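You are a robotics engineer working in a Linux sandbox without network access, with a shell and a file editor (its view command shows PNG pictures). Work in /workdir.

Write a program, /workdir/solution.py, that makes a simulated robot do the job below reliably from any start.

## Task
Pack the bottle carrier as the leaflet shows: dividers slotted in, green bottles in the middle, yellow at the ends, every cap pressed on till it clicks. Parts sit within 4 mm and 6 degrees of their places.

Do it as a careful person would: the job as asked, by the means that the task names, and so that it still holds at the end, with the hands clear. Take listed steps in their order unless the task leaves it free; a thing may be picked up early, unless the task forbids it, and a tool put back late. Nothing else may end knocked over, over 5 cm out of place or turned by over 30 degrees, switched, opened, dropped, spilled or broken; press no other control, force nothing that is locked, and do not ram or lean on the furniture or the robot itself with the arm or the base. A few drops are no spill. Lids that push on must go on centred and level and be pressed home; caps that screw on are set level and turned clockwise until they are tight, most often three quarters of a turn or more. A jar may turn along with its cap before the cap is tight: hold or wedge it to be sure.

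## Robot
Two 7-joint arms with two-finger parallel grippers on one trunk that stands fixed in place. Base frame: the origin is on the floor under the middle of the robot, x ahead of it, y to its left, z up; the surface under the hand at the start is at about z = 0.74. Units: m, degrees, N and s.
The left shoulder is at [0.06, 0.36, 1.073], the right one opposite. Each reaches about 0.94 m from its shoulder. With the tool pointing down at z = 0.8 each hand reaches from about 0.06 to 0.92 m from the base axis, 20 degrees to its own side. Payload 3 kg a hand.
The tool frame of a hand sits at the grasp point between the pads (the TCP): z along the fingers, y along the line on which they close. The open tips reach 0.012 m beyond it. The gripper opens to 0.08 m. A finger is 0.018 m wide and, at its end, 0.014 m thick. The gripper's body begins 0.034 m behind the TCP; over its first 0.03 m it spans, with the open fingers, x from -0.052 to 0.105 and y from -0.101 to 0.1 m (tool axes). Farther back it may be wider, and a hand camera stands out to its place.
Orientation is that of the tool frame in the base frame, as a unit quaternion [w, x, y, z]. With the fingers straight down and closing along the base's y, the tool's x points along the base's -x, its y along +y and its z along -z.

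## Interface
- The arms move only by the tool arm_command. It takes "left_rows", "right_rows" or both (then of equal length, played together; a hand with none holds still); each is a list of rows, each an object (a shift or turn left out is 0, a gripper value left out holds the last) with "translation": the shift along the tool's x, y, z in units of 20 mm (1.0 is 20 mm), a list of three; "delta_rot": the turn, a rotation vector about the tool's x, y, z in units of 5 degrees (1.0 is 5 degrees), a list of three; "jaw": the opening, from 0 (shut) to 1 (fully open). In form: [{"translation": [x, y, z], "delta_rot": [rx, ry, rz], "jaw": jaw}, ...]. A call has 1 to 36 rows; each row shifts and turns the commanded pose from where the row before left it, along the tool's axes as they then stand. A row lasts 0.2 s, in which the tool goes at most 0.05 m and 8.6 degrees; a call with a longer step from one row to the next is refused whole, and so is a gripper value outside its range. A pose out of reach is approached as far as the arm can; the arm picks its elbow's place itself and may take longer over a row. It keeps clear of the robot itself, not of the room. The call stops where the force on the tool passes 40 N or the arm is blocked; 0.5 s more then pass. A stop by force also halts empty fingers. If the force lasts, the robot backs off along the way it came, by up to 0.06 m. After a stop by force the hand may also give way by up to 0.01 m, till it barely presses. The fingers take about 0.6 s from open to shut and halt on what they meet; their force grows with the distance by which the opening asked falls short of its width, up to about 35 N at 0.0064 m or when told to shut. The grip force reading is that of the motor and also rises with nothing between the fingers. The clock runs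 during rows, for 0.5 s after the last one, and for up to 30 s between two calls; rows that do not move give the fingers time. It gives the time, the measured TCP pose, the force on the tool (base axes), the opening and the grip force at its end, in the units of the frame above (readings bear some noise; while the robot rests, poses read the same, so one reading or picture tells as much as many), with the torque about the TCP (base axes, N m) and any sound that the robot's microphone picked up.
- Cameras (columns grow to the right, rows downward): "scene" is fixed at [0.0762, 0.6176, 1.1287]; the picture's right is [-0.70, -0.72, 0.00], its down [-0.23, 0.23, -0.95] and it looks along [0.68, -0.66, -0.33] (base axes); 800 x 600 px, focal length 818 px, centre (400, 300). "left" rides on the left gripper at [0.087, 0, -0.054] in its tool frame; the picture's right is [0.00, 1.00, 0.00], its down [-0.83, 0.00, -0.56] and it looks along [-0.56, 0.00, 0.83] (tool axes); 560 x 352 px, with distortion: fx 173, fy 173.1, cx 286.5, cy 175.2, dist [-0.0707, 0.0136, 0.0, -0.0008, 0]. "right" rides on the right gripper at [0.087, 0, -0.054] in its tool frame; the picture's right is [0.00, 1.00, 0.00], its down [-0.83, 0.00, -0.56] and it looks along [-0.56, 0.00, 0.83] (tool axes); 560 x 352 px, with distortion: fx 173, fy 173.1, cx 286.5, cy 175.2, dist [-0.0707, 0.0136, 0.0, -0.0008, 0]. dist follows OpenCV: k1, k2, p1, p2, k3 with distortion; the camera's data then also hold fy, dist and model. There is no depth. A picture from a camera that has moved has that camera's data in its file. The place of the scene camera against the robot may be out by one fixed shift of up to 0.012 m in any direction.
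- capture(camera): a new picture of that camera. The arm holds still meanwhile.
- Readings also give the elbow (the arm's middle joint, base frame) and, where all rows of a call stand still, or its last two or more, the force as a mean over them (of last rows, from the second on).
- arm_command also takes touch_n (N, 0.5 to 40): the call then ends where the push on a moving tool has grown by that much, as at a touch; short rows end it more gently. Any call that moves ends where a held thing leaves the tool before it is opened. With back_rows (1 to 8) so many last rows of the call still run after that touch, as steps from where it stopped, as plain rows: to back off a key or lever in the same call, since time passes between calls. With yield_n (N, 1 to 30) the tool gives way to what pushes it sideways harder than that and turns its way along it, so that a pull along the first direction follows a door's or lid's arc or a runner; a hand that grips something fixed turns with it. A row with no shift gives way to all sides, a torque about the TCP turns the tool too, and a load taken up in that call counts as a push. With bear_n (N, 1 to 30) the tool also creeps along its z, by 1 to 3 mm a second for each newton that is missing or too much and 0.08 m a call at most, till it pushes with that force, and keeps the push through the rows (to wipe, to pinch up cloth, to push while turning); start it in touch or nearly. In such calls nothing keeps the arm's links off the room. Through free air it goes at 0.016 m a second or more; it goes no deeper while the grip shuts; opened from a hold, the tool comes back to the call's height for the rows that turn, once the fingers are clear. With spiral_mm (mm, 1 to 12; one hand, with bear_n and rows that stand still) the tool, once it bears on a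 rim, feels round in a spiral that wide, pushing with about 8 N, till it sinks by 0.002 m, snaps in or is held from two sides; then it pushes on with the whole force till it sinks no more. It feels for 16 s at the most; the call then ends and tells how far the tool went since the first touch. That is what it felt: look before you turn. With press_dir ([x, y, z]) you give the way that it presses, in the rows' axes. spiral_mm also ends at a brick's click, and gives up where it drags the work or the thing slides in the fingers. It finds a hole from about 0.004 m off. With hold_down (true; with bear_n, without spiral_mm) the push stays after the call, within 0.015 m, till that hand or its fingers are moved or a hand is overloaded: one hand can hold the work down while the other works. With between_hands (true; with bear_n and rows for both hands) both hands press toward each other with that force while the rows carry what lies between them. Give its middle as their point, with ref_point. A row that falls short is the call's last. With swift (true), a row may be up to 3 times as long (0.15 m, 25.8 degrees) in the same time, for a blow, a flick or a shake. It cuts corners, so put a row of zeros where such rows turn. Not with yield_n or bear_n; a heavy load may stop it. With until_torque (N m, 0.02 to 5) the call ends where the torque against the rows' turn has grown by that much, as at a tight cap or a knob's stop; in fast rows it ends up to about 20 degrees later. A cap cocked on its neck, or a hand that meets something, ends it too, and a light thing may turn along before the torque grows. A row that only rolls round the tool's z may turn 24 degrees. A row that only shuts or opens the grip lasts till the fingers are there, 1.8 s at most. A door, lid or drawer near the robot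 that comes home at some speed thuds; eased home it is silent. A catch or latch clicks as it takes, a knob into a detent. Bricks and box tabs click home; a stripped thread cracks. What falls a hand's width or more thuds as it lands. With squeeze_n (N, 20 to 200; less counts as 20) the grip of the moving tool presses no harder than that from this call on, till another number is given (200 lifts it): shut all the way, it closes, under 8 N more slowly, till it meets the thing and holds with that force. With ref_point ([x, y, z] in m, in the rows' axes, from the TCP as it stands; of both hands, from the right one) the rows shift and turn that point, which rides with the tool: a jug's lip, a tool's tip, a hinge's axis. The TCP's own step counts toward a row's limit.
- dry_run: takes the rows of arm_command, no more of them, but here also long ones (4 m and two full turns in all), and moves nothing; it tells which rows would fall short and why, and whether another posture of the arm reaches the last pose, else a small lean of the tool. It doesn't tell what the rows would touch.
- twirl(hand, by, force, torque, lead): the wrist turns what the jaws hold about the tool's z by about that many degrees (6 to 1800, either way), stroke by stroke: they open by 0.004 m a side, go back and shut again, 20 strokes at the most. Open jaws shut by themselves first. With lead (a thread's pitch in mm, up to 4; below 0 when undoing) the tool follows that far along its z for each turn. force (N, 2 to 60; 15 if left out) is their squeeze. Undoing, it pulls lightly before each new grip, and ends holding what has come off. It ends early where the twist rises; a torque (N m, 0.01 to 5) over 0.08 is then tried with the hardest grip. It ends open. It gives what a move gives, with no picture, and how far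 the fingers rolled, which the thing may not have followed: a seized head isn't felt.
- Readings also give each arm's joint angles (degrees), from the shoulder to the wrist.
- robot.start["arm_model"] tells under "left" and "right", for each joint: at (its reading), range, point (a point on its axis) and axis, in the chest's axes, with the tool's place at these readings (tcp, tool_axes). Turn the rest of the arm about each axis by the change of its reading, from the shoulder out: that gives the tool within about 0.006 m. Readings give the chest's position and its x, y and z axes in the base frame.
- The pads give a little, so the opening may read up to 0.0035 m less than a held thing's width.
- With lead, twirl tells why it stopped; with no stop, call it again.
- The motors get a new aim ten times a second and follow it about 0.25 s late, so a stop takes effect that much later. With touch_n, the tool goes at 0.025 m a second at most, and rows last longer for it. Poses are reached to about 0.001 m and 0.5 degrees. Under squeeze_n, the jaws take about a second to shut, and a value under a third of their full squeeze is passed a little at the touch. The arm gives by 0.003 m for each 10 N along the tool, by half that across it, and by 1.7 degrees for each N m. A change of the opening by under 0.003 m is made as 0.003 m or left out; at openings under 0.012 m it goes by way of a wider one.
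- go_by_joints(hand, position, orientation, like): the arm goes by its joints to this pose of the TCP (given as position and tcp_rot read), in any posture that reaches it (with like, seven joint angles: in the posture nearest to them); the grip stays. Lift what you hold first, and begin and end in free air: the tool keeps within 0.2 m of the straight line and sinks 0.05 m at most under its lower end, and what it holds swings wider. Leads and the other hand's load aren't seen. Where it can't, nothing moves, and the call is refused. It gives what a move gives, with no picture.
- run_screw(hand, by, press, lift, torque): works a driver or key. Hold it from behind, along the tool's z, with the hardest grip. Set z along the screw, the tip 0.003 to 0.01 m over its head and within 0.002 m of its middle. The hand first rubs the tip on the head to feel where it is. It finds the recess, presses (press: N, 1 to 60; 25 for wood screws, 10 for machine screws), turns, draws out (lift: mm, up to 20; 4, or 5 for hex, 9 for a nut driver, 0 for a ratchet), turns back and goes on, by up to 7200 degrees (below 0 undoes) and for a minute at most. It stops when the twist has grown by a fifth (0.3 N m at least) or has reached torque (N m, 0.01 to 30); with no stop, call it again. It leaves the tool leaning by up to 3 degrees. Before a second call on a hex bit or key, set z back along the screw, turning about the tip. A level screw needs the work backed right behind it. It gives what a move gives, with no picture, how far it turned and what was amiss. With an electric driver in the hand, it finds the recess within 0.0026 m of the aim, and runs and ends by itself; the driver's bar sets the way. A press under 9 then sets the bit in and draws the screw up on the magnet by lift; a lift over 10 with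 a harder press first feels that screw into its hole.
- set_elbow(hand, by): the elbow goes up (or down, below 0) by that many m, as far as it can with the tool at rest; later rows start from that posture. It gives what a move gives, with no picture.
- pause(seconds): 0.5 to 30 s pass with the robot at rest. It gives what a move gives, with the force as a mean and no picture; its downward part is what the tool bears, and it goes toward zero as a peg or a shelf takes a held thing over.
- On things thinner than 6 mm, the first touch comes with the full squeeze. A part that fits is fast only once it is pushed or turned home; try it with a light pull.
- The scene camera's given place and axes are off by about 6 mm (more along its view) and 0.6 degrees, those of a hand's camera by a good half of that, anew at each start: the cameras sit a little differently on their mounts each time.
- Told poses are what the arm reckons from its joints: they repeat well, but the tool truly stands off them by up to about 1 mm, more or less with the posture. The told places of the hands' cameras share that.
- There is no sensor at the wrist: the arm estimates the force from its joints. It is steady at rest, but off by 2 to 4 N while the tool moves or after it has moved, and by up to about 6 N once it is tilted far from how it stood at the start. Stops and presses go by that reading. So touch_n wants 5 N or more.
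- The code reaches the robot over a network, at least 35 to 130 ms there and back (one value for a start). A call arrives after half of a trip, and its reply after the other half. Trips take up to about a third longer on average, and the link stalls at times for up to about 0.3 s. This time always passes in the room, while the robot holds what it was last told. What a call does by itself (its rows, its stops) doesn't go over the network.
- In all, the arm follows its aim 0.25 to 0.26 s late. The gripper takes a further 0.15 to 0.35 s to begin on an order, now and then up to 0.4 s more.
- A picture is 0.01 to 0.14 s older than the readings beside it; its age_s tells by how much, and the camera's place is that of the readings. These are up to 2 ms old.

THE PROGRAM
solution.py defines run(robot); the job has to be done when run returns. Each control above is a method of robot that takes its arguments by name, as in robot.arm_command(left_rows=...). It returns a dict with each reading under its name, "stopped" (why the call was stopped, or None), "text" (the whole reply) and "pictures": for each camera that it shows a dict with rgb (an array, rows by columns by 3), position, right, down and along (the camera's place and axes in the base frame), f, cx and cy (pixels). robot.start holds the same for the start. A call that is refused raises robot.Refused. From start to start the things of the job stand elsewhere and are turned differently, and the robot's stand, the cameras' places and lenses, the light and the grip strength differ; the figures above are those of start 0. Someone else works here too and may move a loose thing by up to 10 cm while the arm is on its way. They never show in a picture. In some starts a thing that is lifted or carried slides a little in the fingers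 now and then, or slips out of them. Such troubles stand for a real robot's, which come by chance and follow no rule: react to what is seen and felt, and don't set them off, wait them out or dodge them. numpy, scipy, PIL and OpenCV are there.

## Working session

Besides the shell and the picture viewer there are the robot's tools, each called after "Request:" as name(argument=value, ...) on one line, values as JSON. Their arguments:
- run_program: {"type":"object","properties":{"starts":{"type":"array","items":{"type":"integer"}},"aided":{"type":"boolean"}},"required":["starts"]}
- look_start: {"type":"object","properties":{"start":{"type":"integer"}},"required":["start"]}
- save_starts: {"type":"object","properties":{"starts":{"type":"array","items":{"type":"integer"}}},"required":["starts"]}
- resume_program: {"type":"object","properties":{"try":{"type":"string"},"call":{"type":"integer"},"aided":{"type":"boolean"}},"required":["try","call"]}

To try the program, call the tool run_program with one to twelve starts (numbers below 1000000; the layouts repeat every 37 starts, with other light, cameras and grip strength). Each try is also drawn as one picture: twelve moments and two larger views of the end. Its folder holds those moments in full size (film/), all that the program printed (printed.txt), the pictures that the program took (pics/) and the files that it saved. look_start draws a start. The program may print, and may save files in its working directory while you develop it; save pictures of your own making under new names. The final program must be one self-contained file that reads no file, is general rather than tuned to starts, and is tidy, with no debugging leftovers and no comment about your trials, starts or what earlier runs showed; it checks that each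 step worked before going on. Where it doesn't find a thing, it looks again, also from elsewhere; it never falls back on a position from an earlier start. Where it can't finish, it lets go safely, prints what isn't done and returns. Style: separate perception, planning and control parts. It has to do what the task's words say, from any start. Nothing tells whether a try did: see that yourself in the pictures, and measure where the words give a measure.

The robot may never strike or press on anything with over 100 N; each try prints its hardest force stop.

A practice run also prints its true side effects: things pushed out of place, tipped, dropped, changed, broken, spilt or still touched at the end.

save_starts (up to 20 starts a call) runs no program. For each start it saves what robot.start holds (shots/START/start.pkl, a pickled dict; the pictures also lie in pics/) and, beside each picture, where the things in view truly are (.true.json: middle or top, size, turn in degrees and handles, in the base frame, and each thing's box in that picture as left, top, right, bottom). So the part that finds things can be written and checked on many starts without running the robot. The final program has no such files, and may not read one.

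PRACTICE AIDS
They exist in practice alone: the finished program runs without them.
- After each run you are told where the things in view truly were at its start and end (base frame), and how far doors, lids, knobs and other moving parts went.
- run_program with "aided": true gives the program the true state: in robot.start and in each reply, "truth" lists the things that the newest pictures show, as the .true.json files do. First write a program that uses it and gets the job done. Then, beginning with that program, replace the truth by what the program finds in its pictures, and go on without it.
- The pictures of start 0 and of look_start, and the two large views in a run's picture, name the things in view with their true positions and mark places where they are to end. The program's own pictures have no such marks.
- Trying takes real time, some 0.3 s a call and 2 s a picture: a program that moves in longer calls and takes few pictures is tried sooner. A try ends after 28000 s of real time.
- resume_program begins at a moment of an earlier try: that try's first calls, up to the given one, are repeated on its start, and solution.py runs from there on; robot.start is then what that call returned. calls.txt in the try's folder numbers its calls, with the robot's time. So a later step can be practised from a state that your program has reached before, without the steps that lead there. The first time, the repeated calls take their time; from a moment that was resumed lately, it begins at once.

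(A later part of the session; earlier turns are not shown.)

```bash
cd /workdir && cat src/21_outlines.py src/22_search.py
```

```text
# ---- Outlines of the things --------------------------------------------------------------

def straight_edge(view, channel, frame, start, end, outward, count, **options):
    points = frame.world(np.linspace(start, end, count))
    along = frame.axes @ unit(np.subtract(end, start))
    return view.curve(channel, points, along, frame.axes @ outward, **options)


def pad_outline(view):
    curves = []
    for side in (-1, 1):
        x, near, far, flank, back = (PAD_HALF_WIDTH, *(side * (view.opening / 2 + depth) for depth in
                                                       (0.0025, 0.0065, PAD_THICKNESS_SIDE, PAD_THICKNESS_BACK)))
        edges = [((x, near, PAD_FRONT), (x, far, PAD_FRONT), (0, 0, 1)),
                 ((-x, near, PAD_BACK), (-x, far, PAD_BACK), (-1, 0, 0)),
                 ((x, flank, PAD_FRONT - 0.002), (x, flank, PAD_BACK + 0.002), (0, side, 0)),
                 ((x - 0.003, back, PAD_BACK), (0.002 - x, back, PAD_BACK), (0, side, 0))]
        curves += [straight_edge(view, "dark", view.tool, *edge, 4, on_gripper=True) for edge in edges]
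    return curves


def carrier_outline(view, carrier, with_foot=True):
    """The outer edge of the rim where it borders on the background; on the sides that face the eye, the foot."""
    pose = carrier.pose
    eye = pose.local(view.eye.at)
    curves = []
    for axis, side in product((0, 1), (-1, 1)):
        outward, along = side * np.eye(3)[axis], np.eye(3)[1 - axis]
        sight = unit(np.array([CARRIER_HALF[axis] - side * eye[axis], eye[2] - CARRIER_HEIGHT]))
        rim = (outward * (CARRIER_HALF[axis] - 0.001 * (1 - sight[1]))
               + UP * (CARRIER_HEIGHT - 0.001 * (1 - abs(sight[0]))))
        foot = outward * (CARRIER_HALF[axis] - CARRIER_TAPER)
        reach = along * (CARRIER_HALF[1 - axis] - 0.009)
        edge = partial(straight_edge, view, "red", pose, outward=outward)
        curves += [edge(rim - reach, rim + reach, count=24 - 10 * axis, usable=sight[0] > -0.01),
                   edge(foot - reach, foot + reach, count=12 - 5 * axis, usable=with_foot and sight[0] < -0.15)]
    return curves


def facing_sides(view, thing):
    """For each upright side of a box, given as (axis, sign): whether it faces the eye."""
    eye = thing.pose.local(view.eye.at)
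    return {(axis, side): side * eye[axis] > BOXES[thing.kind][axis] for axis, side in product((0, 1), (-1, 1))}


def box_ends(view, thing, low=0.45):
    """The upright edges that bound a box against what lies behind it, from this share of its height up."""
    (*half, height), facing = BOXES[thing.kind], facing_sides(view, thing)
    return [straight_edge(view, "brown", thing.pose, *([x * half[0], y * half[1], z * height] for z in (0.94, low)),
                          unit(np.array([x, y, 0.0])), round(11 * (1 - low)), usable=facing[0, x] != facing[1, y])
            for x, y in product((-1, 1), repeat=2)]


def box_sides(view, thing, at_foot):
    """The long edges that bound a box against what lies behind it: at its far top, or at its near foot."""
    *half, height = BOXES[thing.kind]
    curves = []
    for (axis, side), faces in facing_sides(view, thing).items():
        outward, reach = side * np.eye(3)[axis], np.eye(3)[1 - axis] * (half[1 - axis] - 0.004)
        middle = outward * half[axis] + UP * height * (not at_foot)
        if half[1 - axis] > 0.01:
            curves.append(straight_edge(view, "brown", thing.pose, middle - reach, middle + reach,
                                        -UP if at_foot else outward, 14, usable=faces == at_foot))
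    return curves


def box_outline(view, thing):
    return box_ends(view, thing) + box_sides(view, thing, at_foot=False)


def held_divider_outline(view, divider):
    return box_ends(view, divider, 0.06) + box_sides(view, divider, at_foot=True)


def round_edge(view, channel, pose, heights, radii, angles, upright, sign=1, **options):
    """Points on a round thing, at angles counted from the side of the eye, on a flank or on a rim."""
    eye = pose.local(view.eye.at)
    heights, radii, angles = np.broadcast_arrays(heights, radii, np.radians(angles) + np.arctan2(eye[1], eye[0]))
    outward = np.stack([np.cos(angles), np.sin(angles), 0 * angles], axis=-1)
    points = outward * radii[:, None] + UP * heights[:, None]
    along = unit(np.gradient(points, axis=0)) if upright else np.cross(UP, outward)
    return view.curve(channel, pose.world(points), along @ pose.axes.T, sign * outward @ pose.axes.T, **options)


def flanks(view, channel, thing, low, high, count, usable=True, **options):
    """The two sides of a round thing between two heights."""
    heights = np.linspace(low, high, count)
    radii = np.interp(heights, *PROFILES[thing.kind])
    eye = thing.pose.local(view.eye.at)
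    cosine = (radii[0] + (radii[-1] - radii[0]) / (high - low) * (eye[2] - low)) / max(np.hypot(*eye[:2]), 1e-6)
    angle = np.degrees(np.arccos(np.clip(cosine, -1, 1)))
    return [round_edge(view, channel, thing.pose, heights, radii, side * angle, True,
                       usable=usable and abs(cosine) < 0.9, **options) for side in (-1, 1)]


def foil_outline(view, bottle, **options):
    return [round_edge(view, "white", bottle.pose, BOTTLE_HEIGHT, FOIL_RADIUS, np.linspace(-120, 120, 17), False,
                       **options)]


def bottle_outline(view, bottle, **options):
    return [*foil_outline(view, bottle, **options),
            *flanks(view, bottle.kind, bottle, LABEL_BAND[1] + 0.008, SHOULDER - 0.003, 5, **options),
            *flanks(view, bottle.kind, bottle, SHOULDER + 0.003, COLLAR - 0.004, 4, **options)]


def held_bottle_outline(view, bottle):
    arc = np.linspace(-50, 50, 9)
    return [*bottle_outline(view, bottle, on_gripper=True),
            round_edge(view, bottle.kind, bottle.pose, 0.001, BOTTLE_RADIUS, arc, False),
            round_edge(view, "tinted", bottle.pose, LABEL_BAND[1], BOTTLE_RADIUS + 0.0004, arc, False)]


def cap_outline(view, cap):
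    return [round_edge(view, "white", cap.pose, CAP_HEIGHT, CAP_RADIUS - 0.0004, np.arange(0, 360, 20), False)]


def held_cap_outline(view, cap):
    rim = partial(round_edge, view, None, cap.pose, upright=False, on_gripper=True)
    return [rim(0.0, CAP_RADIUS, np.linspace(-55, 55, 13)),
            rim(CAP_HEIGHT, CAP_RADIUS - 0.0001, np.linspace(-60, 60, 11)),
            rim(CAP_HEIGHT - 0.0005, CAP_RADIUS - 0.0005, np.linspace(105, 255, 13)),
            *flanks(view, "white", cap, 0.008, CAP_HEIGHT - 0.003, 5, on_gripper=True)]


OUTLINES = {"carrier": carrier_outline, "cap": cap_outline, **dict.fromkeys(BOTTLES, bottle_outline),
            **dict.fromkeys(("rack", *DIVIDERS), box_outline)}
HELD_OUTLINES = {"cap": held_cap_outline, **dict.fromkeys(BOTTLES, held_bottle_outline),
                 **dict.fromkeys(DIVIDERS, held_divider_outline)}


def refine(things, views, spread, reaches=(6, 3, 2), others=(), outline=None):
    """Fit things that move as one. The spread tells how far the first may be off: x, y, z in mm and three turns."""
    free, lead = np.nonzero(spread)[0], things[0].pose
    riders = [lead.inverse() * thing.pose for thing in things]

    def placed(values):
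        pose = lead.nudged(np.bincount(free, values, 6))
        return [thing.moved_to(pose * rider) for thing, rider in zip(things, riders)]

    def model(values):
        return [curve for thing in placed(values) for view in views
                for curve in (outline or OUTLINES[thing.kind])(view, thing)]

    fit = fit_outline(model, np.asarray(spread)[free], reaches, others)
    return placed(fit.values)[0].pose, fit


def calibrate_hand_camera(camera, views, carrier):
    """Find how the camera truly sits on its hand, from the pads and the carrier's rim in two views."""
    def placed(values):
        camera.mount = MOUNT.nudged(values[:6])
        return carrier.moved_to(carrier.pose.nudged([*values[6:9], 0, 0, values[9]]))

    def model(values):
        moved = placed(values)
        return [curve for view in views for curve in carrier_outline(view, moved, with_foot=False) + pad_outline(view)]

    fit = fit_outline(model, (*MOUNT_SPREAD, 30, 30, 1, 10), (14, 10, 6, 3, 2))
    return placed(fit.values).pose.at_height(TABLE), fit


# ---- Searching the table top -------------------------------------------------------------

GRID_STEP = 0.003
GRID = np.stack(np.meshgrid(np.arange(0.24, 0.95, GRID_STEP), np.arange(-0.58, 0.58, GRID_STEP), 0.0,
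                            indexing="ij"), axis=-1)[:, :, 0].astype(np.float32)


def colour_map(views, colour, height):
    """For each spot at this height over the table: how surely it lies inside a thing of this colour."""
    shown = seen = 0.0
    for view in views:
        own, plain, sight = view.from_above(height, view.masks[colour], view.masks["plain"], view.open_area)
        shown, seen = shown + sight * own, seen + sight * np.maximum(own, plain)
    return (shown / (seen + 0.3)) ** 2


def stencil(inside, yaw=0.0, reach=0.14):
    """Filter kernel that averages over the spots, given in a turned frame, for which inside(x, y) holds."""
    steps = np.arange(-round(reach / GRID_STEP), round(reach / GRID_STEP) + 1) * GRID_STEP
    spots = np.stack(np.meshgrid(steps, steps, indexing="ij"), axis=-1) @ turn(z=yaw)[:2, :2]
    kernel = inside(spots[..., 0], spots[..., 1]).astype(np.float32)
    return kernel / kernel.sum()


def band(half, inner, outer, x0=0.0):
    """The strip round a rectangle, from inner to outer beyond its edge."""
    def inside(x, y):
        beyond = np.maximum(np.abs(x - x0) - half[0], np.abs(y) - half[1])
        return (beyond > inner) & (beyond <= outer)
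    return inside


def ring(inner, outer):
    return stencil(lambda x, y: (np.hypot(x, y) >= inner) & (np.hypot(x, y) < outer), reach=0.033)


def sweep(image, kernel):
    return cv2.filter2D(image, -1, kernel, borderType=cv2.BORDER_CONSTANT)


def best_pose(score_at, yaws):
    scores = np.array([score_at(yaw) for yaw in yaws])
    which, row, column = np.unravel_index(scores.argmax(), scores.shape)
    return Pose.flat(*GRID[row, column, :2], yaws[which]), float(scores.max())


def peaks(scores, least, apart):
    """Spots of the highest scores, best first."""
    scores, found = scores.copy(), []
    while scores.max() > least:
        spot = GRID[np.unravel_index(scores.argmax(), scores.shape)]
        found.append((Pose.flat(*spot[:2]), float(scores.max())))
        scores[np.linalg.norm(GRID - spot, axis=-1) < apart] = 0
    return found


def search_carrier(views):
    red = colour_map(views, "red", CARRIER_HEIGHT - 0.002) + colour_map(views, "red", 0.01)
    return best_pose(lambda yaw: sweep(red / 2, stencil(band(CARRIER_HALF, -0.012, 0.0), yaw)
                                       - stencil(band(CARRIER_HALF, 0.0, 0.012), yaw)), range(-90, 90, 4))


def search_rack(views, dividers, carrier):
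    """Gives the pose of the rack; dividers tells what should stand in each of its slots."""
    body, top = (colour_map(views, "brown", height) * (carrier.gap(GRID + TABLE * UP) > 0)
                 for height in (RACK_HEIGHT - 0.004, DIVIDER_HEIGHT - 0.004))
    boards = [(BOXES[divider.kind], x) for divider, x in zip(dividers, RACK_SLOTS) if divider]

    def score_at(yaw):
        score = sweep(body, stencil(band(RACK_HALF, -0.012, 0.0), yaw) - stencil(band(RACK_HALF, 0.0, 0.012), yaw))
        for box, x in boards:
            score += sweep(top, stencil(band(box, -1, 0.001, x), yaw) - stencil(band(box, 0.008, 0.016, x), yaw)) / 2
        return score
    return best_pose(score_at, range(-60, 61, 4))


def search_bottles(views, colour, floor=0.0):
    base, body, neck = (colour_map(views, colour, floor + height) for height in (0.012, 0.08, 0.128))
    disc, around = ring(0.0, BOTTLE_RADIUS - 0.004), ring(BOTTLE_RADIUS + 0.003, BOTTLE_RADIUS + 0.009)
    parts = (sweep(base, disc - 0.5 * around), sweep(body, disc - 0.5 * around),
             sweep(neck, ring(0.0, 0.009) - 0.5 * ring(0.014, 0.022)))
    return peaks(np.cbrt(np.prod(np.maximum(parts, 0), axis=0)), 0.1, 2 * BOTTLE_RADIUS - 0.006)


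def search_caps(views, height=CAP_HEIGHT):
    """Spots where a plain disc at this height is brighter than what lies round it."""
    headings = [unit(np.array([np.cos(angle), np.sin(angle)])) for angle in np.arange(10) * np.pi / 5]
    inner, outer = ([stencil(lambda x, y: np.hypot(x - radius * dx, y - radius * dy) < 0.0035, reach=0.024)
                     for dx, dy in headings] for radius in (0.009, 0.019))
    total = seen = 0.0
    for view in views:
        light, plain, sight = view.from_above(height, view.channel("white"), view.masks["plain"], view.open_area)
        drops = np.sort([1 - sweep(light, out) / (sweep(light, within) + 0.05) for within, out in zip(inner, outer)], 0)
        weight = sweep(plain * sight, ring(0.0, CAP_RADIUS)) ** 4
        total, seen = total + weight * ramp(drops[1:4].mean(axis=0), 0.08, 0.25), seen + weight
    return peaks(total / (seen + 0.5), 0.1, 2 * CAP_RADIUS - 0.004)
```

```bash
cd /workdir && cat src/24_scene.py src/30_planning.py
```

```text
# ---- What is known of the scene ----------------------------------------------------------

ON_TABLE = (10, 10, 0, 0, 0, 0)        # spreads for refine: sliding, and sliding with turning
ON_TABLE_TURNED = (10, 10, 0, 0, 0, 5)


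@dataclass(eq=False)
class Seat:
    kind: str
    place: Pose        # in the carrier's frame
    filled: bool = False


def leaflet_seats():
    """The places of all parts, in the order of the leaflet."""
    cells = [(x * CELL_PITCH, y * CELL_PITCH) for y in (0.5, -0.5, 1.5, -1.5) for x in (0.5, -0.5)]
    return [Seat("long", Pose.flat(0, 0, 0, CARRIER_FLOOR)),
            *(Seat("short", Pose.flat(0, y * CELL_PITCH, 90, CARRIER_FLOOR)) for y in (0, 1, -1)),
            *(Seat("green" if abs(y) < CELL_PITCH else "yellow", Pose.flat(x, y, 0, CARRIER_FLOOR)) for x, y in cells),
            *(Seat("cap", Pose.flat(x, y, 0, CARRIER_FLOOR + BOTTLE_HEIGHT - CAP_OVERLAP)) for x, y in cells)]


class Scene:
    def __init__(self):
        self.carrier = Thing("carrier", Pose.flat(0, 0))
        self.rack = Thing("rack", Pose.flat(0, 0))
        self.slots = [Thing(kind, self.rack.pose * Pose.flat(x, 0, 0, RACK_FLOOR))
                      for kind, x in zip(("short", "short", "short", "long"), RACK_SLOTS)]
        self.loose = []
        self.seats = leaflet_seats()

    @property
    def racked(self):
        return [divider for divider in self.slots if divider]

    def seated(self, seat):
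        return Thing(seat.kind, self.carrier.pose * seat.place)

    @property
    def packed(self):
        return [self.seated(seat) for seat in self.seats if seat.filled]

    def open_seats(self, *kinds):
        return [seat for seat in self.seats if not seat.filled and seat.kind in kinds]

    def things(self, *without):
        everything = [self.carrier, self.rack, *self.racked, *self.loose, *self.packed]
        return [thing for thing in everything if thing not in without]

    def move_rack(self, pose):
        change = pose * self.rack.pose.inverse()
        for thing in (self.rack, *self.racked):
            thing.pose = change * thing.pose

    def remove(self, thing):
        self.slots = [None if divider is thing else divider for divider in self.slots]
        self.loose = [other for other in self.loose if other is not thing]


def best_views(views, thing, others, count=4):
    """The nearest views that have the thing's top in sight."""
    top = thing.pose.world([UP * thing.height])

    def drawback(view):
        covered = view.read(view.open_area, view.project(top))[0] < 0.5 or view.hidden(top, others)[0]
        return np.linalg.norm(view.eye.at - top) + covered
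    return sorted(views, key=drawback)[:count]


def carrier_in(scene, views, in_front=(), spread=(5, 5, 0, 0, 0, 2)):
    """The carrier's pose as these views show it, or None if it is not about where it is thought to be."""
    others = [*(thing for thing in (*scene.loose, *scene.packed) if thing.kind not in DIVIDERS), *in_front]
    pose, fit = refine([scene.carrier], views, spread, (7, 4, 2.5), others)
    return pose if fit.support > 0.6 and fit.count >= 12 and (fit.weakest > 0.3 or len(views) > 1) else None


def track_carrier(scene, views, in_front=(), **options):
    pose = carrier_in(scene, views, in_front, **options)
    scene.carrier.pose = pose or scene.carrier.pose
    return pose is not None


def find_carrier(scene, views, in_front=()):
    """Keep the carrier's pose if the views bear it out, or else search for it."""
    for searching in (False, True):
        if searching:
            scene.carrier.pose = search_carrier(views)[0]
        if track_carrier(scene, best_views(views, scene.carrier, []), in_front, spread=ON_TABLE_TURNED):
            return True
    return False


def find_rack(scene, views):
    pose, score = search_rack(views, scene.slots, scene.carrier)
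    if score < 0.2:
        return False
    scene.move_rack(pose)
    if scene.racked:
        lead = scene.racked[0]
        pose, _ = refine(scene.racked, best_views(views, lead, []), ON_TABLE_TURNED, (5, 3, 2),
                         [scene.carrier, *scene.loose, *scene.packed])
        scene.move_rack(pose * lead.pose.inverse() * scene.rack.pose)
    return True


def confirmed(candidates, views, others, least_support):
    """Those of the candidates whose outline is really in the pictures, the clearest first."""
    ranked = []
    for thing in candidates:
        thing.pose, fit = refine([thing], best_views(views, thing, others), ON_TABLE, (10, 6, 4, 3), others)
        if fit.support >= least_support and fit.count >= 14:
            ranked.append((fit.support, thing))
    found = []
    for _, thing in sorted(ranked, key=lambda pair: -pair[0]):
        if all(other.gap(thing.middle) > 0.008 for other in (*found, *others)):
            found.append(thing)
    return found


def read_scene(scene, views):
    """Find everything anew; gives the kinds of the things that should be about but were not found."""
    scene.loose = []
    missing = [] if find_carrier(scene, views) else ["carrier"]
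    wanted = {kind: len(scene.open_seats(kind)) for kind in (*BOTTLES, "cap")}
    for kind, count in wanted.items():
        others = [scene.carrier, *scene.packed, *scene.loose]
        spots = search_caps(views) if kind == "cap" else search_bottles(views, kind)
        candidates = [Thing(kind, pose) for pose, _ in spots if all(other.gap(pose.at + 0.01 * UP) > 0 for other in others)]
        found = confirmed(candidates[:count + 8], views, others, 0.45)[:count] if count else []
        scene.loose += found
        missing += [kind] * (count - len(found))
    return missing + ([] if find_rack(scene, views) else ["rack"])


def locate(scene, thing, views):
    """Correct the pose of a thing from close views; False if it is not about where it was.

    Of a divider, whose top hardly shows against the rack, the first view has to bear out the ends.
    """
    others = scene.things(thing, scene.rack, *scene.racked)
    pose, fit = refine([thing], views, ON_TABLE_TURNED if thing.kind in DIVIDERS else ON_TABLE, (9, 5, 3), others)
    if thing.kind in DIVIDERS:
        _, fit = refine([thing.moved_to(pose)], views[:1], (0.5, 0.5, 0, 0, 0, 0), (3,), others, box_ends)
    if fit.support < 0.55 or fit.count < 5:
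        return False
    thing.pose = pose
    return True


def locate_neck(view, bottle, in_front):
    """Where the mouth of a packed bottle is, or None if its foil is not seen."""
    pose, fit = refine([bottle], [view], (3, 3, 0, 0, 0, 0), (6, 3, 2), in_front, foil_outline)
    return pose.world(UP * BOTTLE_HEIGHT) if fit.count >= 9 else None


def measure_held(view, thing, tool, others=()):
    """The pose of a held thing, or None if it is not seen.

    The jaws leave it free only to slide along the pads and to turn about the line on which they close.
    """
    grip = thing.pose.local(tool.at)
    if thing.kind in DIVIDERS:
        spread, along, about = (0.5, 8, 8, 10, 0, 0), np.array([0, 1, 0]), np.array([1, 0, 0])
    else:
        spread, along, about = (5, 0.5, 5, 0, 10, 0), np.array([1, 0, 0]), np.array([0, 1, 0])

    def attempt(slide, sink, angle):
        axes = turn(*(angle * about))
        start = thing.pose * Pose(grip - axes @ grip + 1e-3 * (slide * along - sink * UP), axes)
        return refine([thing.moved_to(start)], [view], spread, (7, 4, 3), others, HELD_OUTLINES[thing.kind])

    pose, fit = attempt(0, 0, 0)
    if fit.support < 0.65:
        starts = product((0, -8, 8), (0, 8), (0, -10, 10, -20, 20))
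        pose, fit = max((attempt(*start) for start in starts), key=lambda result: result[1].count)
    return pose if fit.support > 0.45 else None


def measure_from_aside(scene, view, held, tool):
    """The pose of a held divider from the other hand's view, set against the carrier so that arm errors cancel."""
    carrier = carrier_in(scene, [view], [held])
    if carrier is None:
        return None
    error = carrier * scene.carrier.pose.inverse()
    pose = measure_held(view, held.moved_to(error * held.pose), error * tool, scene.loose)
    return pose and error.inverse() * pose


# ======================================================================================
# Planning
# ======================================================================================

SHOULDER_AT = np.array([0.06, 0.36, 1.073])
ARM_LENGTH, WRIST_OFFSET, TOOL_LENGTH = 0.713, 0.088, 0.207
CLEAR_HEIGHT = 0.905           # above everything that stands on the table
MARGIN = 0.005
GRIP_HEIGHT = {"cap": 0.016, "carrier": 0.055, **dict.fromkeys(DIVIDERS, 0.050), **dict.fromkeys(BOTTLES, 0.137)}
GRIP_WIDTH = {"cap": 2 * CAP_RADIUS, "carrier": CARRIER_WALL, **dict.fromkeys(DIVIDERS, DIVIDER_THICKNESS),
              **dict.fromkeys(BOTTLES, 2 * NECK_RADIUS)}
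PICK_OPENING = {kind: width + (0.011 if kind in DIVIDERS else 0.018) for kind, width in GRIP_WIDTH.items()}
RELEASE_OPENING = {kind: max(width + 0.008, 0.014) for kind, width in GRIP_WIDTH.items()}
COST_OF_MOVING = {"cap": 1.0, **dict.fromkeys(BOTTLES, 2.0)}
HOME_RADIUS = 0.038

# One way to put a hand somewhere; blockers are the loose things that have to be moved first.
Option = namedtuple("Option", "cost side tool blockers")
NO_OPTION = Option(np.inf, 0, None, frozenset())


def cheapest(options):
    return min(options, key=lambda option: option.cost, default=NO_OPTION)


def wrist_centre(side, at):
    """The yaw of a downward tool at which the last joint is in the middle of its range."""
    return np.degrees(np.arctan2(at[1] - side * SHOULDER_AT[1], at[0] - SHOULDER_AT[0])) - 45 * side


def strain(side, *tools):
    """How awkward the worst of these poses is for an arm (side 1 is left); infinite if it is out of reach."""
    worst = 0.0
    for tool in tools:
        forward = tool.axes[:, 2]
        back = SHOULDER_AT * [1, side, 1] - (tool.at - TOOL_LENGTH * forward)
        along = back @ forward
        spare = ARM_LENGTH - np.hypot(along, np.linalg.norm(back - along * forward) - WRIST_OFFSET)
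        twist = abs(wrap(tool.yaw - wrist_centre(side, tool.at)))
        across = -side * tool.at[1]
        if not 0.006 < spare < 0.5 or twist > 150 or across > 0.25:
            return np.inf
        worst = max(worst, 0.4 * ramp(spare, 0.04, 0.0) + 0.2 * (twist / 150) ** 4 + 0.2 * ramp(across, -0.1, 0.25))
    return worst


def within_reach(side, tool):
    """The pose, drawn toward the arm's shoulder as far as is needed to reach it with ease."""
    inward = unit((SHOULDER_AT * [1, side, 1] - tool.at) * [1, 1, 0])
    poses = [tool.shifted(*(length * inward)) for length in np.arange(0.0, 0.3, 0.01)]
    return next((pose for pose in poses if strain(side, pose) < 0.5), poses[-1])


def side_viewpoint(side, divider):
    """Where the free hand sees a held divider nearly face-on, keeping clear of the hand that holds it."""
    own_way, normal = unit(np.array([-1.0, side, 0.0])), divider.pose.axes[:, 0] * [1, 1, 0]
    way = unit(normal * np.sign(normal @ own_way) + 0.6 * own_way)
    return Pose.hand(divider.middle + 0.18 * way + 0.085 * UP, np.degrees(np.arctan2(-way[1], -way[0])), -30)


def box_points(x, y, z, spacing=0.012):
    """A lattice through a box, given as the ranges along its axes."""
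    ticks = [np.linspace(low, high, int(np.ceil((high - low) / spacing)) + 1) for low, high in (x, y, z)]
    return np.stack(np.meshgrid(*ticks), axis=-1).reshape(-1, 3)


@lru_cache
def hand_points(opening):
    """Points on the fingers and on the underside and edges of the gripper's body, in the tool's frame."""
    fingers = [(x, side * (opening / 2 + depth), z) for side in (-1, 1) for x in (-0.009, 0.0, 0.009)
               for z, thickness in ((0.012, 0.014), (0.002, 0.015), (-0.01, 0.018), (-0.022, 0.026))
               for depth in (0.0, thickness / 2, thickness)]
    body = [box_points(x, y, (z, z)) for z in (-0.034, -0.07)
            for x, y in (((-0.052, 0.036), (-0.101, 0.101)), ((0.048, 0.105), (-0.036, 0.036)))]
    return np.concatenate([fingers, *body])


def thing_points(thing):
    """Points on the upright faces of a box, or round the foot of a round thing."""
    if thing.kind not in BOXES:
        return thing.pose.world([turn(z=angle)[:, 0] * PROFILES[thing.kind][1][0] for angle in range(0, 360, 30)])
    x, y, height = BOXES[thing.kind]
    points = box_points((-x, x), (-y, y), (0.01, 0.01))
    return thing.pose.world(points[np.isclose(np.abs(points[:, :2]), (x, y)).any(axis=1)])


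def swept(points, shift):
    steps = np.linspace(0, 1, int(np.linalg.norm(shift) / 0.012) + 2)
    return (points + steps[:, None, None] * shift).reshape(-1, 3)


def gaps(points, things):
    """The least distance from the points to each thing that is near them."""
    low, high = points.min(axis=0), points.max(axis=0)
    found = {}
    for thing in things:
        middle, reach = thing.middle, thing.radius + 0.02
        if (middle > low - reach).all() and (middle < high + reach).all():
            near = points[(np.abs(points - middle) < reach).all(axis=1)]
            if len(near):
                found[thing] = thing.gap(near).min()
    return found


def hindrance(points, things, movable):
    """The things in the way of the points, and a cost: small for a tight fit, infinite if they cannot be moved."""
    near = gaps(points, things)
    blockers = frozenset(thing for thing, gap in near.items() if gap < MARGIN)
    if not blockers <= set(movable):
        return frozenset(), np.inf
    return blockers, 0.4 * ramp(min((gap for gap in near.values() if gap >= MARGIN), default=1.0), 0.016, MARGIN)


def clearing_cost(blockers):
    return sum(COST_OF_MOVING[thing.kind] for thing in blockers)


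def carry_height(tool, load=None):
    """Height of the TCP at which the fingers and what they hold pass over everything."""
    lowest = (tool * load.pose).at[2] if load else np.inf
    return CLEAR_HEIGHT + max(tool.at[2] - lowest, 0.02)


def grips(kind, sliding=False):
    """The tool poses that hold a thing of this kind, in its own frame, each with a cost."""
    height = GRIP_HEIGHT[kind]
    if kind == "carrier":
        x, y = CARRIER_HALF - CARRIER_WALL / 2
        spots = [(sx * x, sy * CELL_PITCH / 2, 90) for sx, sy in product((-1, 1), repeat=2)]
        spots += [(sx * CELL_PITCH / 2, sy * y, 0) for sx, sy in product((-1, 1), repeat=2)]
        return [(0.2 * (yaw == 0), Pose.hand((x, y, height), yaw + flip)) for x, y, yaw in spots for flip in (0, 180)]
    if kind in DIVIDERS:
        offsets = (0.0, 0.02, 0.035) if kind == "long" or sliding else (0.018, 0.032)
        return [(6 * abs(y) + abs(lean) / 20, Pose.hand((0, y, height), yaw, lean))
                for lean in (0, 12, -12, 24) for y in np.union1d(offsets, np.negative(offsets)) for yaw in (90, -90)]
    return [(abs(lean) / 30, Pose.hand((0, 0, height), yaw, lean))
            for lean in (0, -8, 10, 20, 30) for yaw in range(0, 360, 15)]


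def pick_options(thing, obstacles, movable, shift=None):
    """The ways to grip a thing and then lift it or, with a shift, slide it over the table."""
    hand = hand_points(PICK_OPENING[thing.kind])
    for cost, grip in grips(thing.kind, shift is not None):
        tool = thing.pose * grip
        if shift is None:
            later = tool.at_height(carry_height(tool, Thing(thing.kind, grip.inverse())))
        else:
            later = tool.shifted(*shift)
        strains = {side: strain(side, tool, later) for side in (1, -1)}
        if min(strains.values()) < np.inf:
            points = tool.world(hand)
            blockers, tight = hindrance(points if shift is None else swept(points, shift), obstacles, movable)
            cost += tight + clearing_cost(blockers)
            yield from (Option(cost + extra, side, tool, blockers) for side, extra in strains.items()
                        if cost + extra < np.inf)


def put_option(side, load, place, obstacles, movable=()):
    """The best tool pose that brings a held thing to a place, turned in any way that looks the same."""
    hand = hand_points(RELEASE_OPENING[load.kind])
    options = []
    for yaw in range(0, 360, 180 if load.kind in DIVIDERS else 15):
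        tool = place * Pose.flat(0, 0, yaw, 0) * load.pose.inverse()
        cost = strain(side, tool, tool.at_height(carry_height(tool, load)))
        if cost < np.inf:
            blockers, tight = hindrance(tool.world(hand), obstacles, movable)
            options.append(Option(cost + tight + clearing_cost(blockers), side, tool, blockers))
    return cheapest(options)


def as_gripped(tool, thing):
    """How a standing thing lies in the tool's frame once the jaws have centred it and turned it to the pads."""
    pose = tool.inverse() * Pose(thing.pose.at, turn(z=tool.yaw + 90 * (thing.kind in DIVIDERS)))
    return thing.moved_to(Pose(pose.at * [1, 0, 1], pose.axes))


def tool_for(place, load, like):
    """The tool pose that brings a held thing to a place, turned as much like another as its shape allows."""
    spin = (like * load.pose).yaw - place.yaw
    return place * Pose.flat(0, 0, 180 * round(spin / 180) if load.kind in DIVIDERS else spin, 0) * load.pose.inverse()


def seat_obstacles(scene, seat):
    """What the hand must miss at a seat; the fingers may enter the carrier and pass the part's own bottle."""
    place = scene.seated(seat).pose
    packed = [thing for thing in scene.packed if thing.kind not in DIVIDERS and distance(thing.pose, place) > 0.01]
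    return [*scene.loose, *packed]


def plan_transfer(scene, things, seats):
    """Choose a thing, a grip and a seat that the same arm can serve; gives (pick, thing, seat) or None."""
    picks = [(pick, thing) for thing in things
             for pick in pick_options(thing, scene.things(thing, scene.rack), scene.loose)]
    best, best_cost = None, np.inf
    for pick, thing in sorted(picks, key=lambda pair: pair[0].cost)[:60]:
        if pick.cost >= best_cost or best and pick.cost > best[0].cost + 0.15 and best_cost < pick.cost + 0.9:
            break
        load = as_gripped(pick.tool, thing)
        for seat in sorted(seats, key=lambda seat: -pick.side * scene.seated(seat).pose.at[1]):
            put = put_option(pick.side, load, scene.seated(seat).pose, seat_obstacles(scene, seat), scene.loose)
            if put.cost < np.inf:
                if pick.cost + put.cost < best_cost:
                    best = pick._replace(blockers=(pick.blockers | put.blockers) - {thing}), thing, seat
                    best_cost = pick.cost + put.cost
                break
    return best


def plan_clearing(scene, things):
    """Which of these things, or of those in their way, to move first; gives (pick, thing) or None."""
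    for _ in range(4):
        picks = [(cheapest(pick_options(thing, scene.things(thing, scene.rack), scene.loose)), thing) for thing in things]
        pick, thing = min(picks, key=lambda pair: pair[0].cost)
        if not pick.blockers:
            return (pick, thing) if pick.tool else None
        things = pick.blockers
    return None


def plan_parking(scene, side, load, near, reserved):
    """A free spot on the table for a held thing, well away from the reserved things; gives the put option."""
    spots = box_points((0.33, 0.66), (-0.40, 0.40), (TABLE + 0.01,) * 2, 0.02)
    room = np.min([*(thing.gap(spots) - 0.11 for thing in (scene.carrier, scene.rack, *reserved)),
                   *(thing.gap(spots) - 0.06 for thing in scene.loose)], axis=0)
    costs = np.linalg.norm(spots[:, :2] - near, axis=1) + 20 * np.maximum(-room, 0)
    for spot in spots[np.argsort(costs)[:150]]:
        option = put_option(side, load, Pose.flat(*spot[:2]), scene.things())
        if option.cost < 0.6:
            return option
    return NO_OPTION


# ---- Sliding the rack and the carrier ------------------------------------------------------

# The handle is what the hand grips: the carrier itself, or a divider in the rack.
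Slide = namedtuple("Slide", "cost shift handle pick blockers")
NO_SLIDE = Slide(np.inf, None, None, None, frozenset())


def slide_option(bodies, handles, shift, obstacles, movable):
    if not shift.any():
        return Slide(0.0, shift, None, None, frozenset())
    blockers, tight = hindrance(swept(np.concatenate([thing_points(body) for body in bodies]), shift),
                                obstacles, movable)
    if tight == np.inf:
        return NO_SLIDE
    options = [Slide(0.2 + tight + pick.cost + clearing_cost(blockers - pick.blockers), shift, handle, pick,
                     blockers | pick.blockers)
               for handle in handles for pick in pick_options(handle, obstacles, movable, shift)]
    return min(options, key=lambda slide: slide.cost, default=NO_SLIDE)


def choose_slide(shifts, outlook, slide_by):
    """The best slide. outlook(shift) gives the cost and the blockers of the work that follows it."""
    best = NO_SLIDE
    for (cost, blockers), shift in sorted(((outlook(shift), shift) for shift in shifts),
                                          key=lambda pair: pair[0][0] + clearing_cost(pair[0][1])):
        if cost + clearing_cost(blockers) >= best.cost:
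            break
        slide = slide_by(shift)
        total = cost + slide.cost + clearing_cost(blockers - slide.blockers)
        if total < best.cost:
            best = slide._replace(cost=total, blockers=slide.blockers | blockers)
    return best


def shift_grid(x, y, spacing):
    """Shifts on a grid through zero that covers both ranges."""
    ticks = [spacing * np.arange(np.floor(low / spacing), np.ceil(high / spacing) + 1) for low, high in (x, y)]
    return [np.array([dx, dy, 0.0]) for dx, dy in product(*ticks)]


def rack_shifts(rack, low, high):
    """The rack follows a divider only across that divider's face, as its slots are open at the ends."""
    return [shift[0] * rack.pose.axes[:, 0] for shift in shift_grid((low, high), (0, 0), 0.01)]


def summed(options):
    """Cost and blockers of several options together; a blocker has to be moved only once."""
    cost = sum(option.cost - clearing_cost(option.blockers) for option in options) / max(len(options), 1)
    return cost, frozenset().union(*(option.blockers for option in options))


def plan_rack_pull(scene):
    """Where to slide the rack so that each of its dividers can be taken; the carrier will make way."""
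    def outlook(shift):
        cost, blockers = summed([cheapest(pick_options(divider.moved_to(divider.pose.shifted(*shift)),
                                                       scene.loose, scene.loose)) for divider in scene.racked])
        return 2 * cost + 6 * np.linalg.norm(shift), blockers

    shorts = [divider for divider in scene.racked if divider.kind == "short"]
    return choose_slide(rack_shifts(scene.rack, -0.2, 0.0), outlook,
                        lambda shift: slide_option([scene.rack, *scene.racked], shorts, shift, scene.loose, scene.loose))


def plan_rack_return(scene, home):
    def outlook(shift):
        away = distance(scene.rack.pose.shifted(*shift), home)
        cost, blockers = summed([cheapest(pick_options(divider.moved_to(divider.pose.shifted(*shift)),
                                                       scene.loose, scene.loose)) for divider in scene.racked])
        return cost + 3 * away + (20 + 100 * away) * (away > HOME_RADIUS), blockers

    return choose_slide(rack_shifts(scene.rack, 0.0, 0.2), outlook, lambda shift: slide_option(
        [scene.rack, *scene.racked], scene.racked, shift, [scene.carrier, *scene.loose], scene.loose))


def slide_carrier_by(scene, shift):
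    return slide_option([scene.carrier], [scene.carrier], shift, [scene.rack, *scene.racked, *scene.loose], scene.loose)


def plan_work_spot(scene, rack_shift):
    """Where to slide the carrier so that the rack has room and the dividers can be put in."""
    rack_path = swept(np.concatenate([thing_points(thing) for thing in (scene.rack, *scene.racked)]), rack_shift)

    def outlook(shift):
        carrier = scene.carrier.moved_to(scene.carrier.pose.shifted(*shift))
        if carrier.gap(rack_path).min() < (0.012 if rack_shift.any() else 0.0):
            return np.inf, frozenset()
        side = 1 if carrier.pose.at[1] > 0 else -1
        loads = {kind: Thing(kind, min(grips(kind), key=lambda grip: grip[0])[1].inverse()) for kind in DIVIDERS}
        cost, blockers = summed([put_option(side, loads[seat.kind], carrier.pose * seat.place, scene.loose, scene.loose)
                                 for seat in scene.open_seats(*DIVIDERS)])
        return cost + 3 * np.linalg.norm(shift), blockers

    return choose_slide(shift_grid((-0.22, 0.0), (-0.08, 0.08), 0.02), outlook, partial(slide_carrier_by, scene))


def hemmed_in(scene, carrier_pose):
    """The caps that could no longer be picked up once the carrier stands packed at this pose."""
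    carrier = Thing("carrier", carrier_pose)
    full = [carrier, *(Thing(seat.kind, carrier_pose * seat.place) for seat in scene.seats if seat.kind in BOTTLES)]
    caps = [thing for thing in scene.loose if thing.kind == "cap"]
    return frozenset(cap for cap in caps if carrier.gap(cap.middle) < 0.075 and (
        carrier.gap(cap.middle) < 0.05 or not any(pick.cost < 1 for pick in pick_options(cap, full, ()))))


def plan_packing_spot(scene, home):
    """Where to slide the carrier for the bottles and caps: near its home, in reach, and clear of the caps."""
    @lru_cache
    def stuck(cap):
        return not any(pick_options(cap, scene.things(cap, scene.rack), scene.loose))

    def outlook(shift):
        pose = scene.carrier.pose.shifted(*shift)
        away = distance(pose, home)
        cells = [Pose.hand(pose.world([0.026, y, 0]), 0).at_height(1.04) for y in (-0.078, -0.026, 0.026, 0.078)]
        reach = [strain(side, cell) for side, half in ((-1, cells[:2]), (1, cells[2:])) for cell in half]
        caps = hemmed_in(scene, pose)
        cost = min(max(reach), 3.0) + (4 + 10 * away) * (away > HOME_RADIUS)
        return np.inf if any(map(stuck, caps)) else cost, caps

    back = (home.at - scene.carrier.pose.at) * [1, 1, 0]
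    shifts = [np.zeros(3), *(back + extra for extra in shift_grid((-0.072, 0.018), (-0.036, 0.036), 0.018))]
    return choose_slide(shifts, outlook, partial(slide_carrier_by, scene))
```

```bash
cd /workdir && cat src/40_control.py
```

```text
# ======================================================================================
# Control
# ======================================================================================

TRAVEL_STEP, SLOW_STEP, LAST_STEP, TURN_STEP = 0.04, 0.015, 0.004, 8.0       # per row
ROWS_PER_CALL = 36
GENTLE, FIRM = 7.0, 30.0                                                     # pushes in N


class Arm:
    """Moves one arm, and keeps track of the pose that its rows have commanded and of what it holds."""

    def __init__(self, robot, name):
        self.robot, self.name = robot, name
        self.side = 1 if name == "left" else -1
        self.reply = robot.start
        self.aim = self.pose
        self.load = None       # the held thing, with its pose in the tool's frame
        self.camera = Camera(robot.start["pictures"][name])

    def reading(self, what):
        return self.reply[f"{self.name}_{what}"]

    @property
    def pose(self):
        axes = Rotation.from_quat(np.roll(self.reading("tcp_rot"), -1)).as_matrix()
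        return Pose(np.array(self.reading("position")), axes)

    @property
    def opening(self):
        return self.reading("gripper_width")

    @property
    def held(self):
        """The load, with its pose in the base frame."""
        return self.load.moved_to(self.pose * self.load.pose)

    @property
    def heard_click(self):
        return any(sound in str(self.reply.get("heard")) for sound in ("snap", "click"))

    def view_of(self, picture):
        return View(self.camera, picture, self.reading("position"), self.opening)

    def look(self):
        return self.view_of(self.robot.capture(camera=self.name)["pictures"][self.name])

    def _path(self, start, end, step):
        """Poses from start to end; the turn about the vertical goes the way that the wrist allows."""
        first, last = (wrap(pose.yaw, wrist_centre(self.side, pose.at)) for pose in (start, end))
        rest = turn(z=-first) @ start.axes
        lean = turn_between(rest, turn(z=-last) @ end.axes)
        length = np.linalg.norm(end.at - start.at)
        angle = abs(last - first) + np.linalg.norm(lean)
        count = max(1, int(np.ceil(max(length / step, angle / TURN_STEP) - 1e-6)))
        shares = np.linspace(0, 1, count + 1)[1:]
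        if length / count > 2 * LAST_STEP:
            shares = np.insert(shares, -1, 1 - LAST_STEP / length)
        return [Pose(start.at + s * (end.at - start.at), turn(z=first + s * (last - first)) @ rest @ turn(*(s * lean)))
                for s in shares]

    def _send(self, rows, **options):
        """Play rows and keep the reckoned aim near the readings; False if the arm did not get to it."""
        self.reply = self.robot.arm_command(**{f"{self.name}_rows": rows}, **options)
        pose = self.pose
        miss, twist = pose.at - self.aim.at, turn_between(self.aim.axes, pose.axes)
        arrived = not self.reply["stopped"] and "out of reach" not in self.reply["text"] and np.linalg.norm(miss) < 0.015
        if not arrived or "bear_n" in options:
            self.aim = pose
        elif np.linalg.norm(self.reading("ft_force")) < GENTLE:
            self.aim = Pose(self.aim.at + 0.4 * miss, self.aim.axes @ turn(*(0.4 * twist)))
        if self.load and self.opening < GRIP_WIDTH[self.load.kind] / 3:
            kind, self.load = self.load.kind, None
            raise Setback(f"the {NAMES[kind]} slipped out of the {self.name} hand")
        return arrived

    def try_move(self, *goals, step=TRAVEL_STEP, opening=None, **options):
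        """Go through the goals in straight lines; False if stopped on the way."""
        poses = []
        for goal in goals:
            poses += self._path(poses[-1] if poses else self.aim, goal, step)
        for first in range(0, len(poses), ROWS_PER_CALL):
            rows = []
            for pose in poses[first:first + ROWS_PER_CALL]:
                rows.append({"translation": (self.aim.local(pose.at) / 0.02).tolist(),
                             "delta_rot": (turn_between(self.aim.axes, pose.axes) / 5).tolist()})
                self.aim = pose
            if opening is not None:
                rows[0]["jaw"] = opening / FULL_OPENING
            if not self._send(rows, **options):
                return False
        return True

    def move(self, *goals, **options):
        if not self.try_move(*goals, **options):
            raise Setback(f"the {self.name} arm was stopped: {self.reply['stopped'] or 'out of reach'}")

    def rise(self):
        """Go straight up till the hand and its load pass over everything; the first bit slowly."""
        height = carry_height(self.aim, self.load)
        if self.aim.at[2] < height - 0.003:
            self.move(self.aim.at_height(height), step=SLOW_STEP)

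    def travel(self, goal, opening=None):
        """Go up, across, and down to the goal, feeling for a touch on the way down."""
        self.rise()
        above = goal.at_height(max(goal.at[2], carry_height(goal, self.load)))
        self.move(above, opening=opening)
        if goal.at[2] < above.at[2] - 0.001:
            self.lower(goal)

    def lower(self, goal):
        self.move(goal, step=SLOW_STEP, touch_n=GENTLE + 1)

    def settle(self, goal, tolerance=0.0003):
        """Come down on the goal in short steps, again and again until the reading agrees sideways."""
        bias = np.zeros(3)
        for _ in range(4):
            self.move(goal.shifted(*(bias + 0.005 * UP)), goal.shifted(*bias), step=0.005)
            miss = (goal.at - self.pose.at) * [1, 1, 0]
            if np.linalg.norm(miss) < tolerance:
                break
            bias = 0.4 * miss

    def push(self, goal, force, beyond=0.008):
        """Go down to and past the goal until the push has grown to this force; gives the height left above it."""
        self.try_move(goal.shifted(z=-beyond), step=LAST_STEP if force < FIRM else LAST_STEP / 2, touch_n=force)
        return self.pose.at[2] - goal.at[2]

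    def set_opening(self, opening):
        self._send([{"jaw": opening / FULL_OPENING}])

    def grip(self, kind):
        """Shut the fingers; if they do not meet a thing of this kind, open them again."""
        self.set_opening(0.0)
        if not -0.002 < self.opening - GRIP_WIDTH[kind] < 0.007:
            self.set_opening(PICK_OPENING[kind])
            raise Setback(f"the {self.name} hand did not get hold of the {NAMES[kind]}")

    def release(self, kind):
        self.load = None
        self.set_opening(RELEASE_OPENING[kind])
        self.rise()
```

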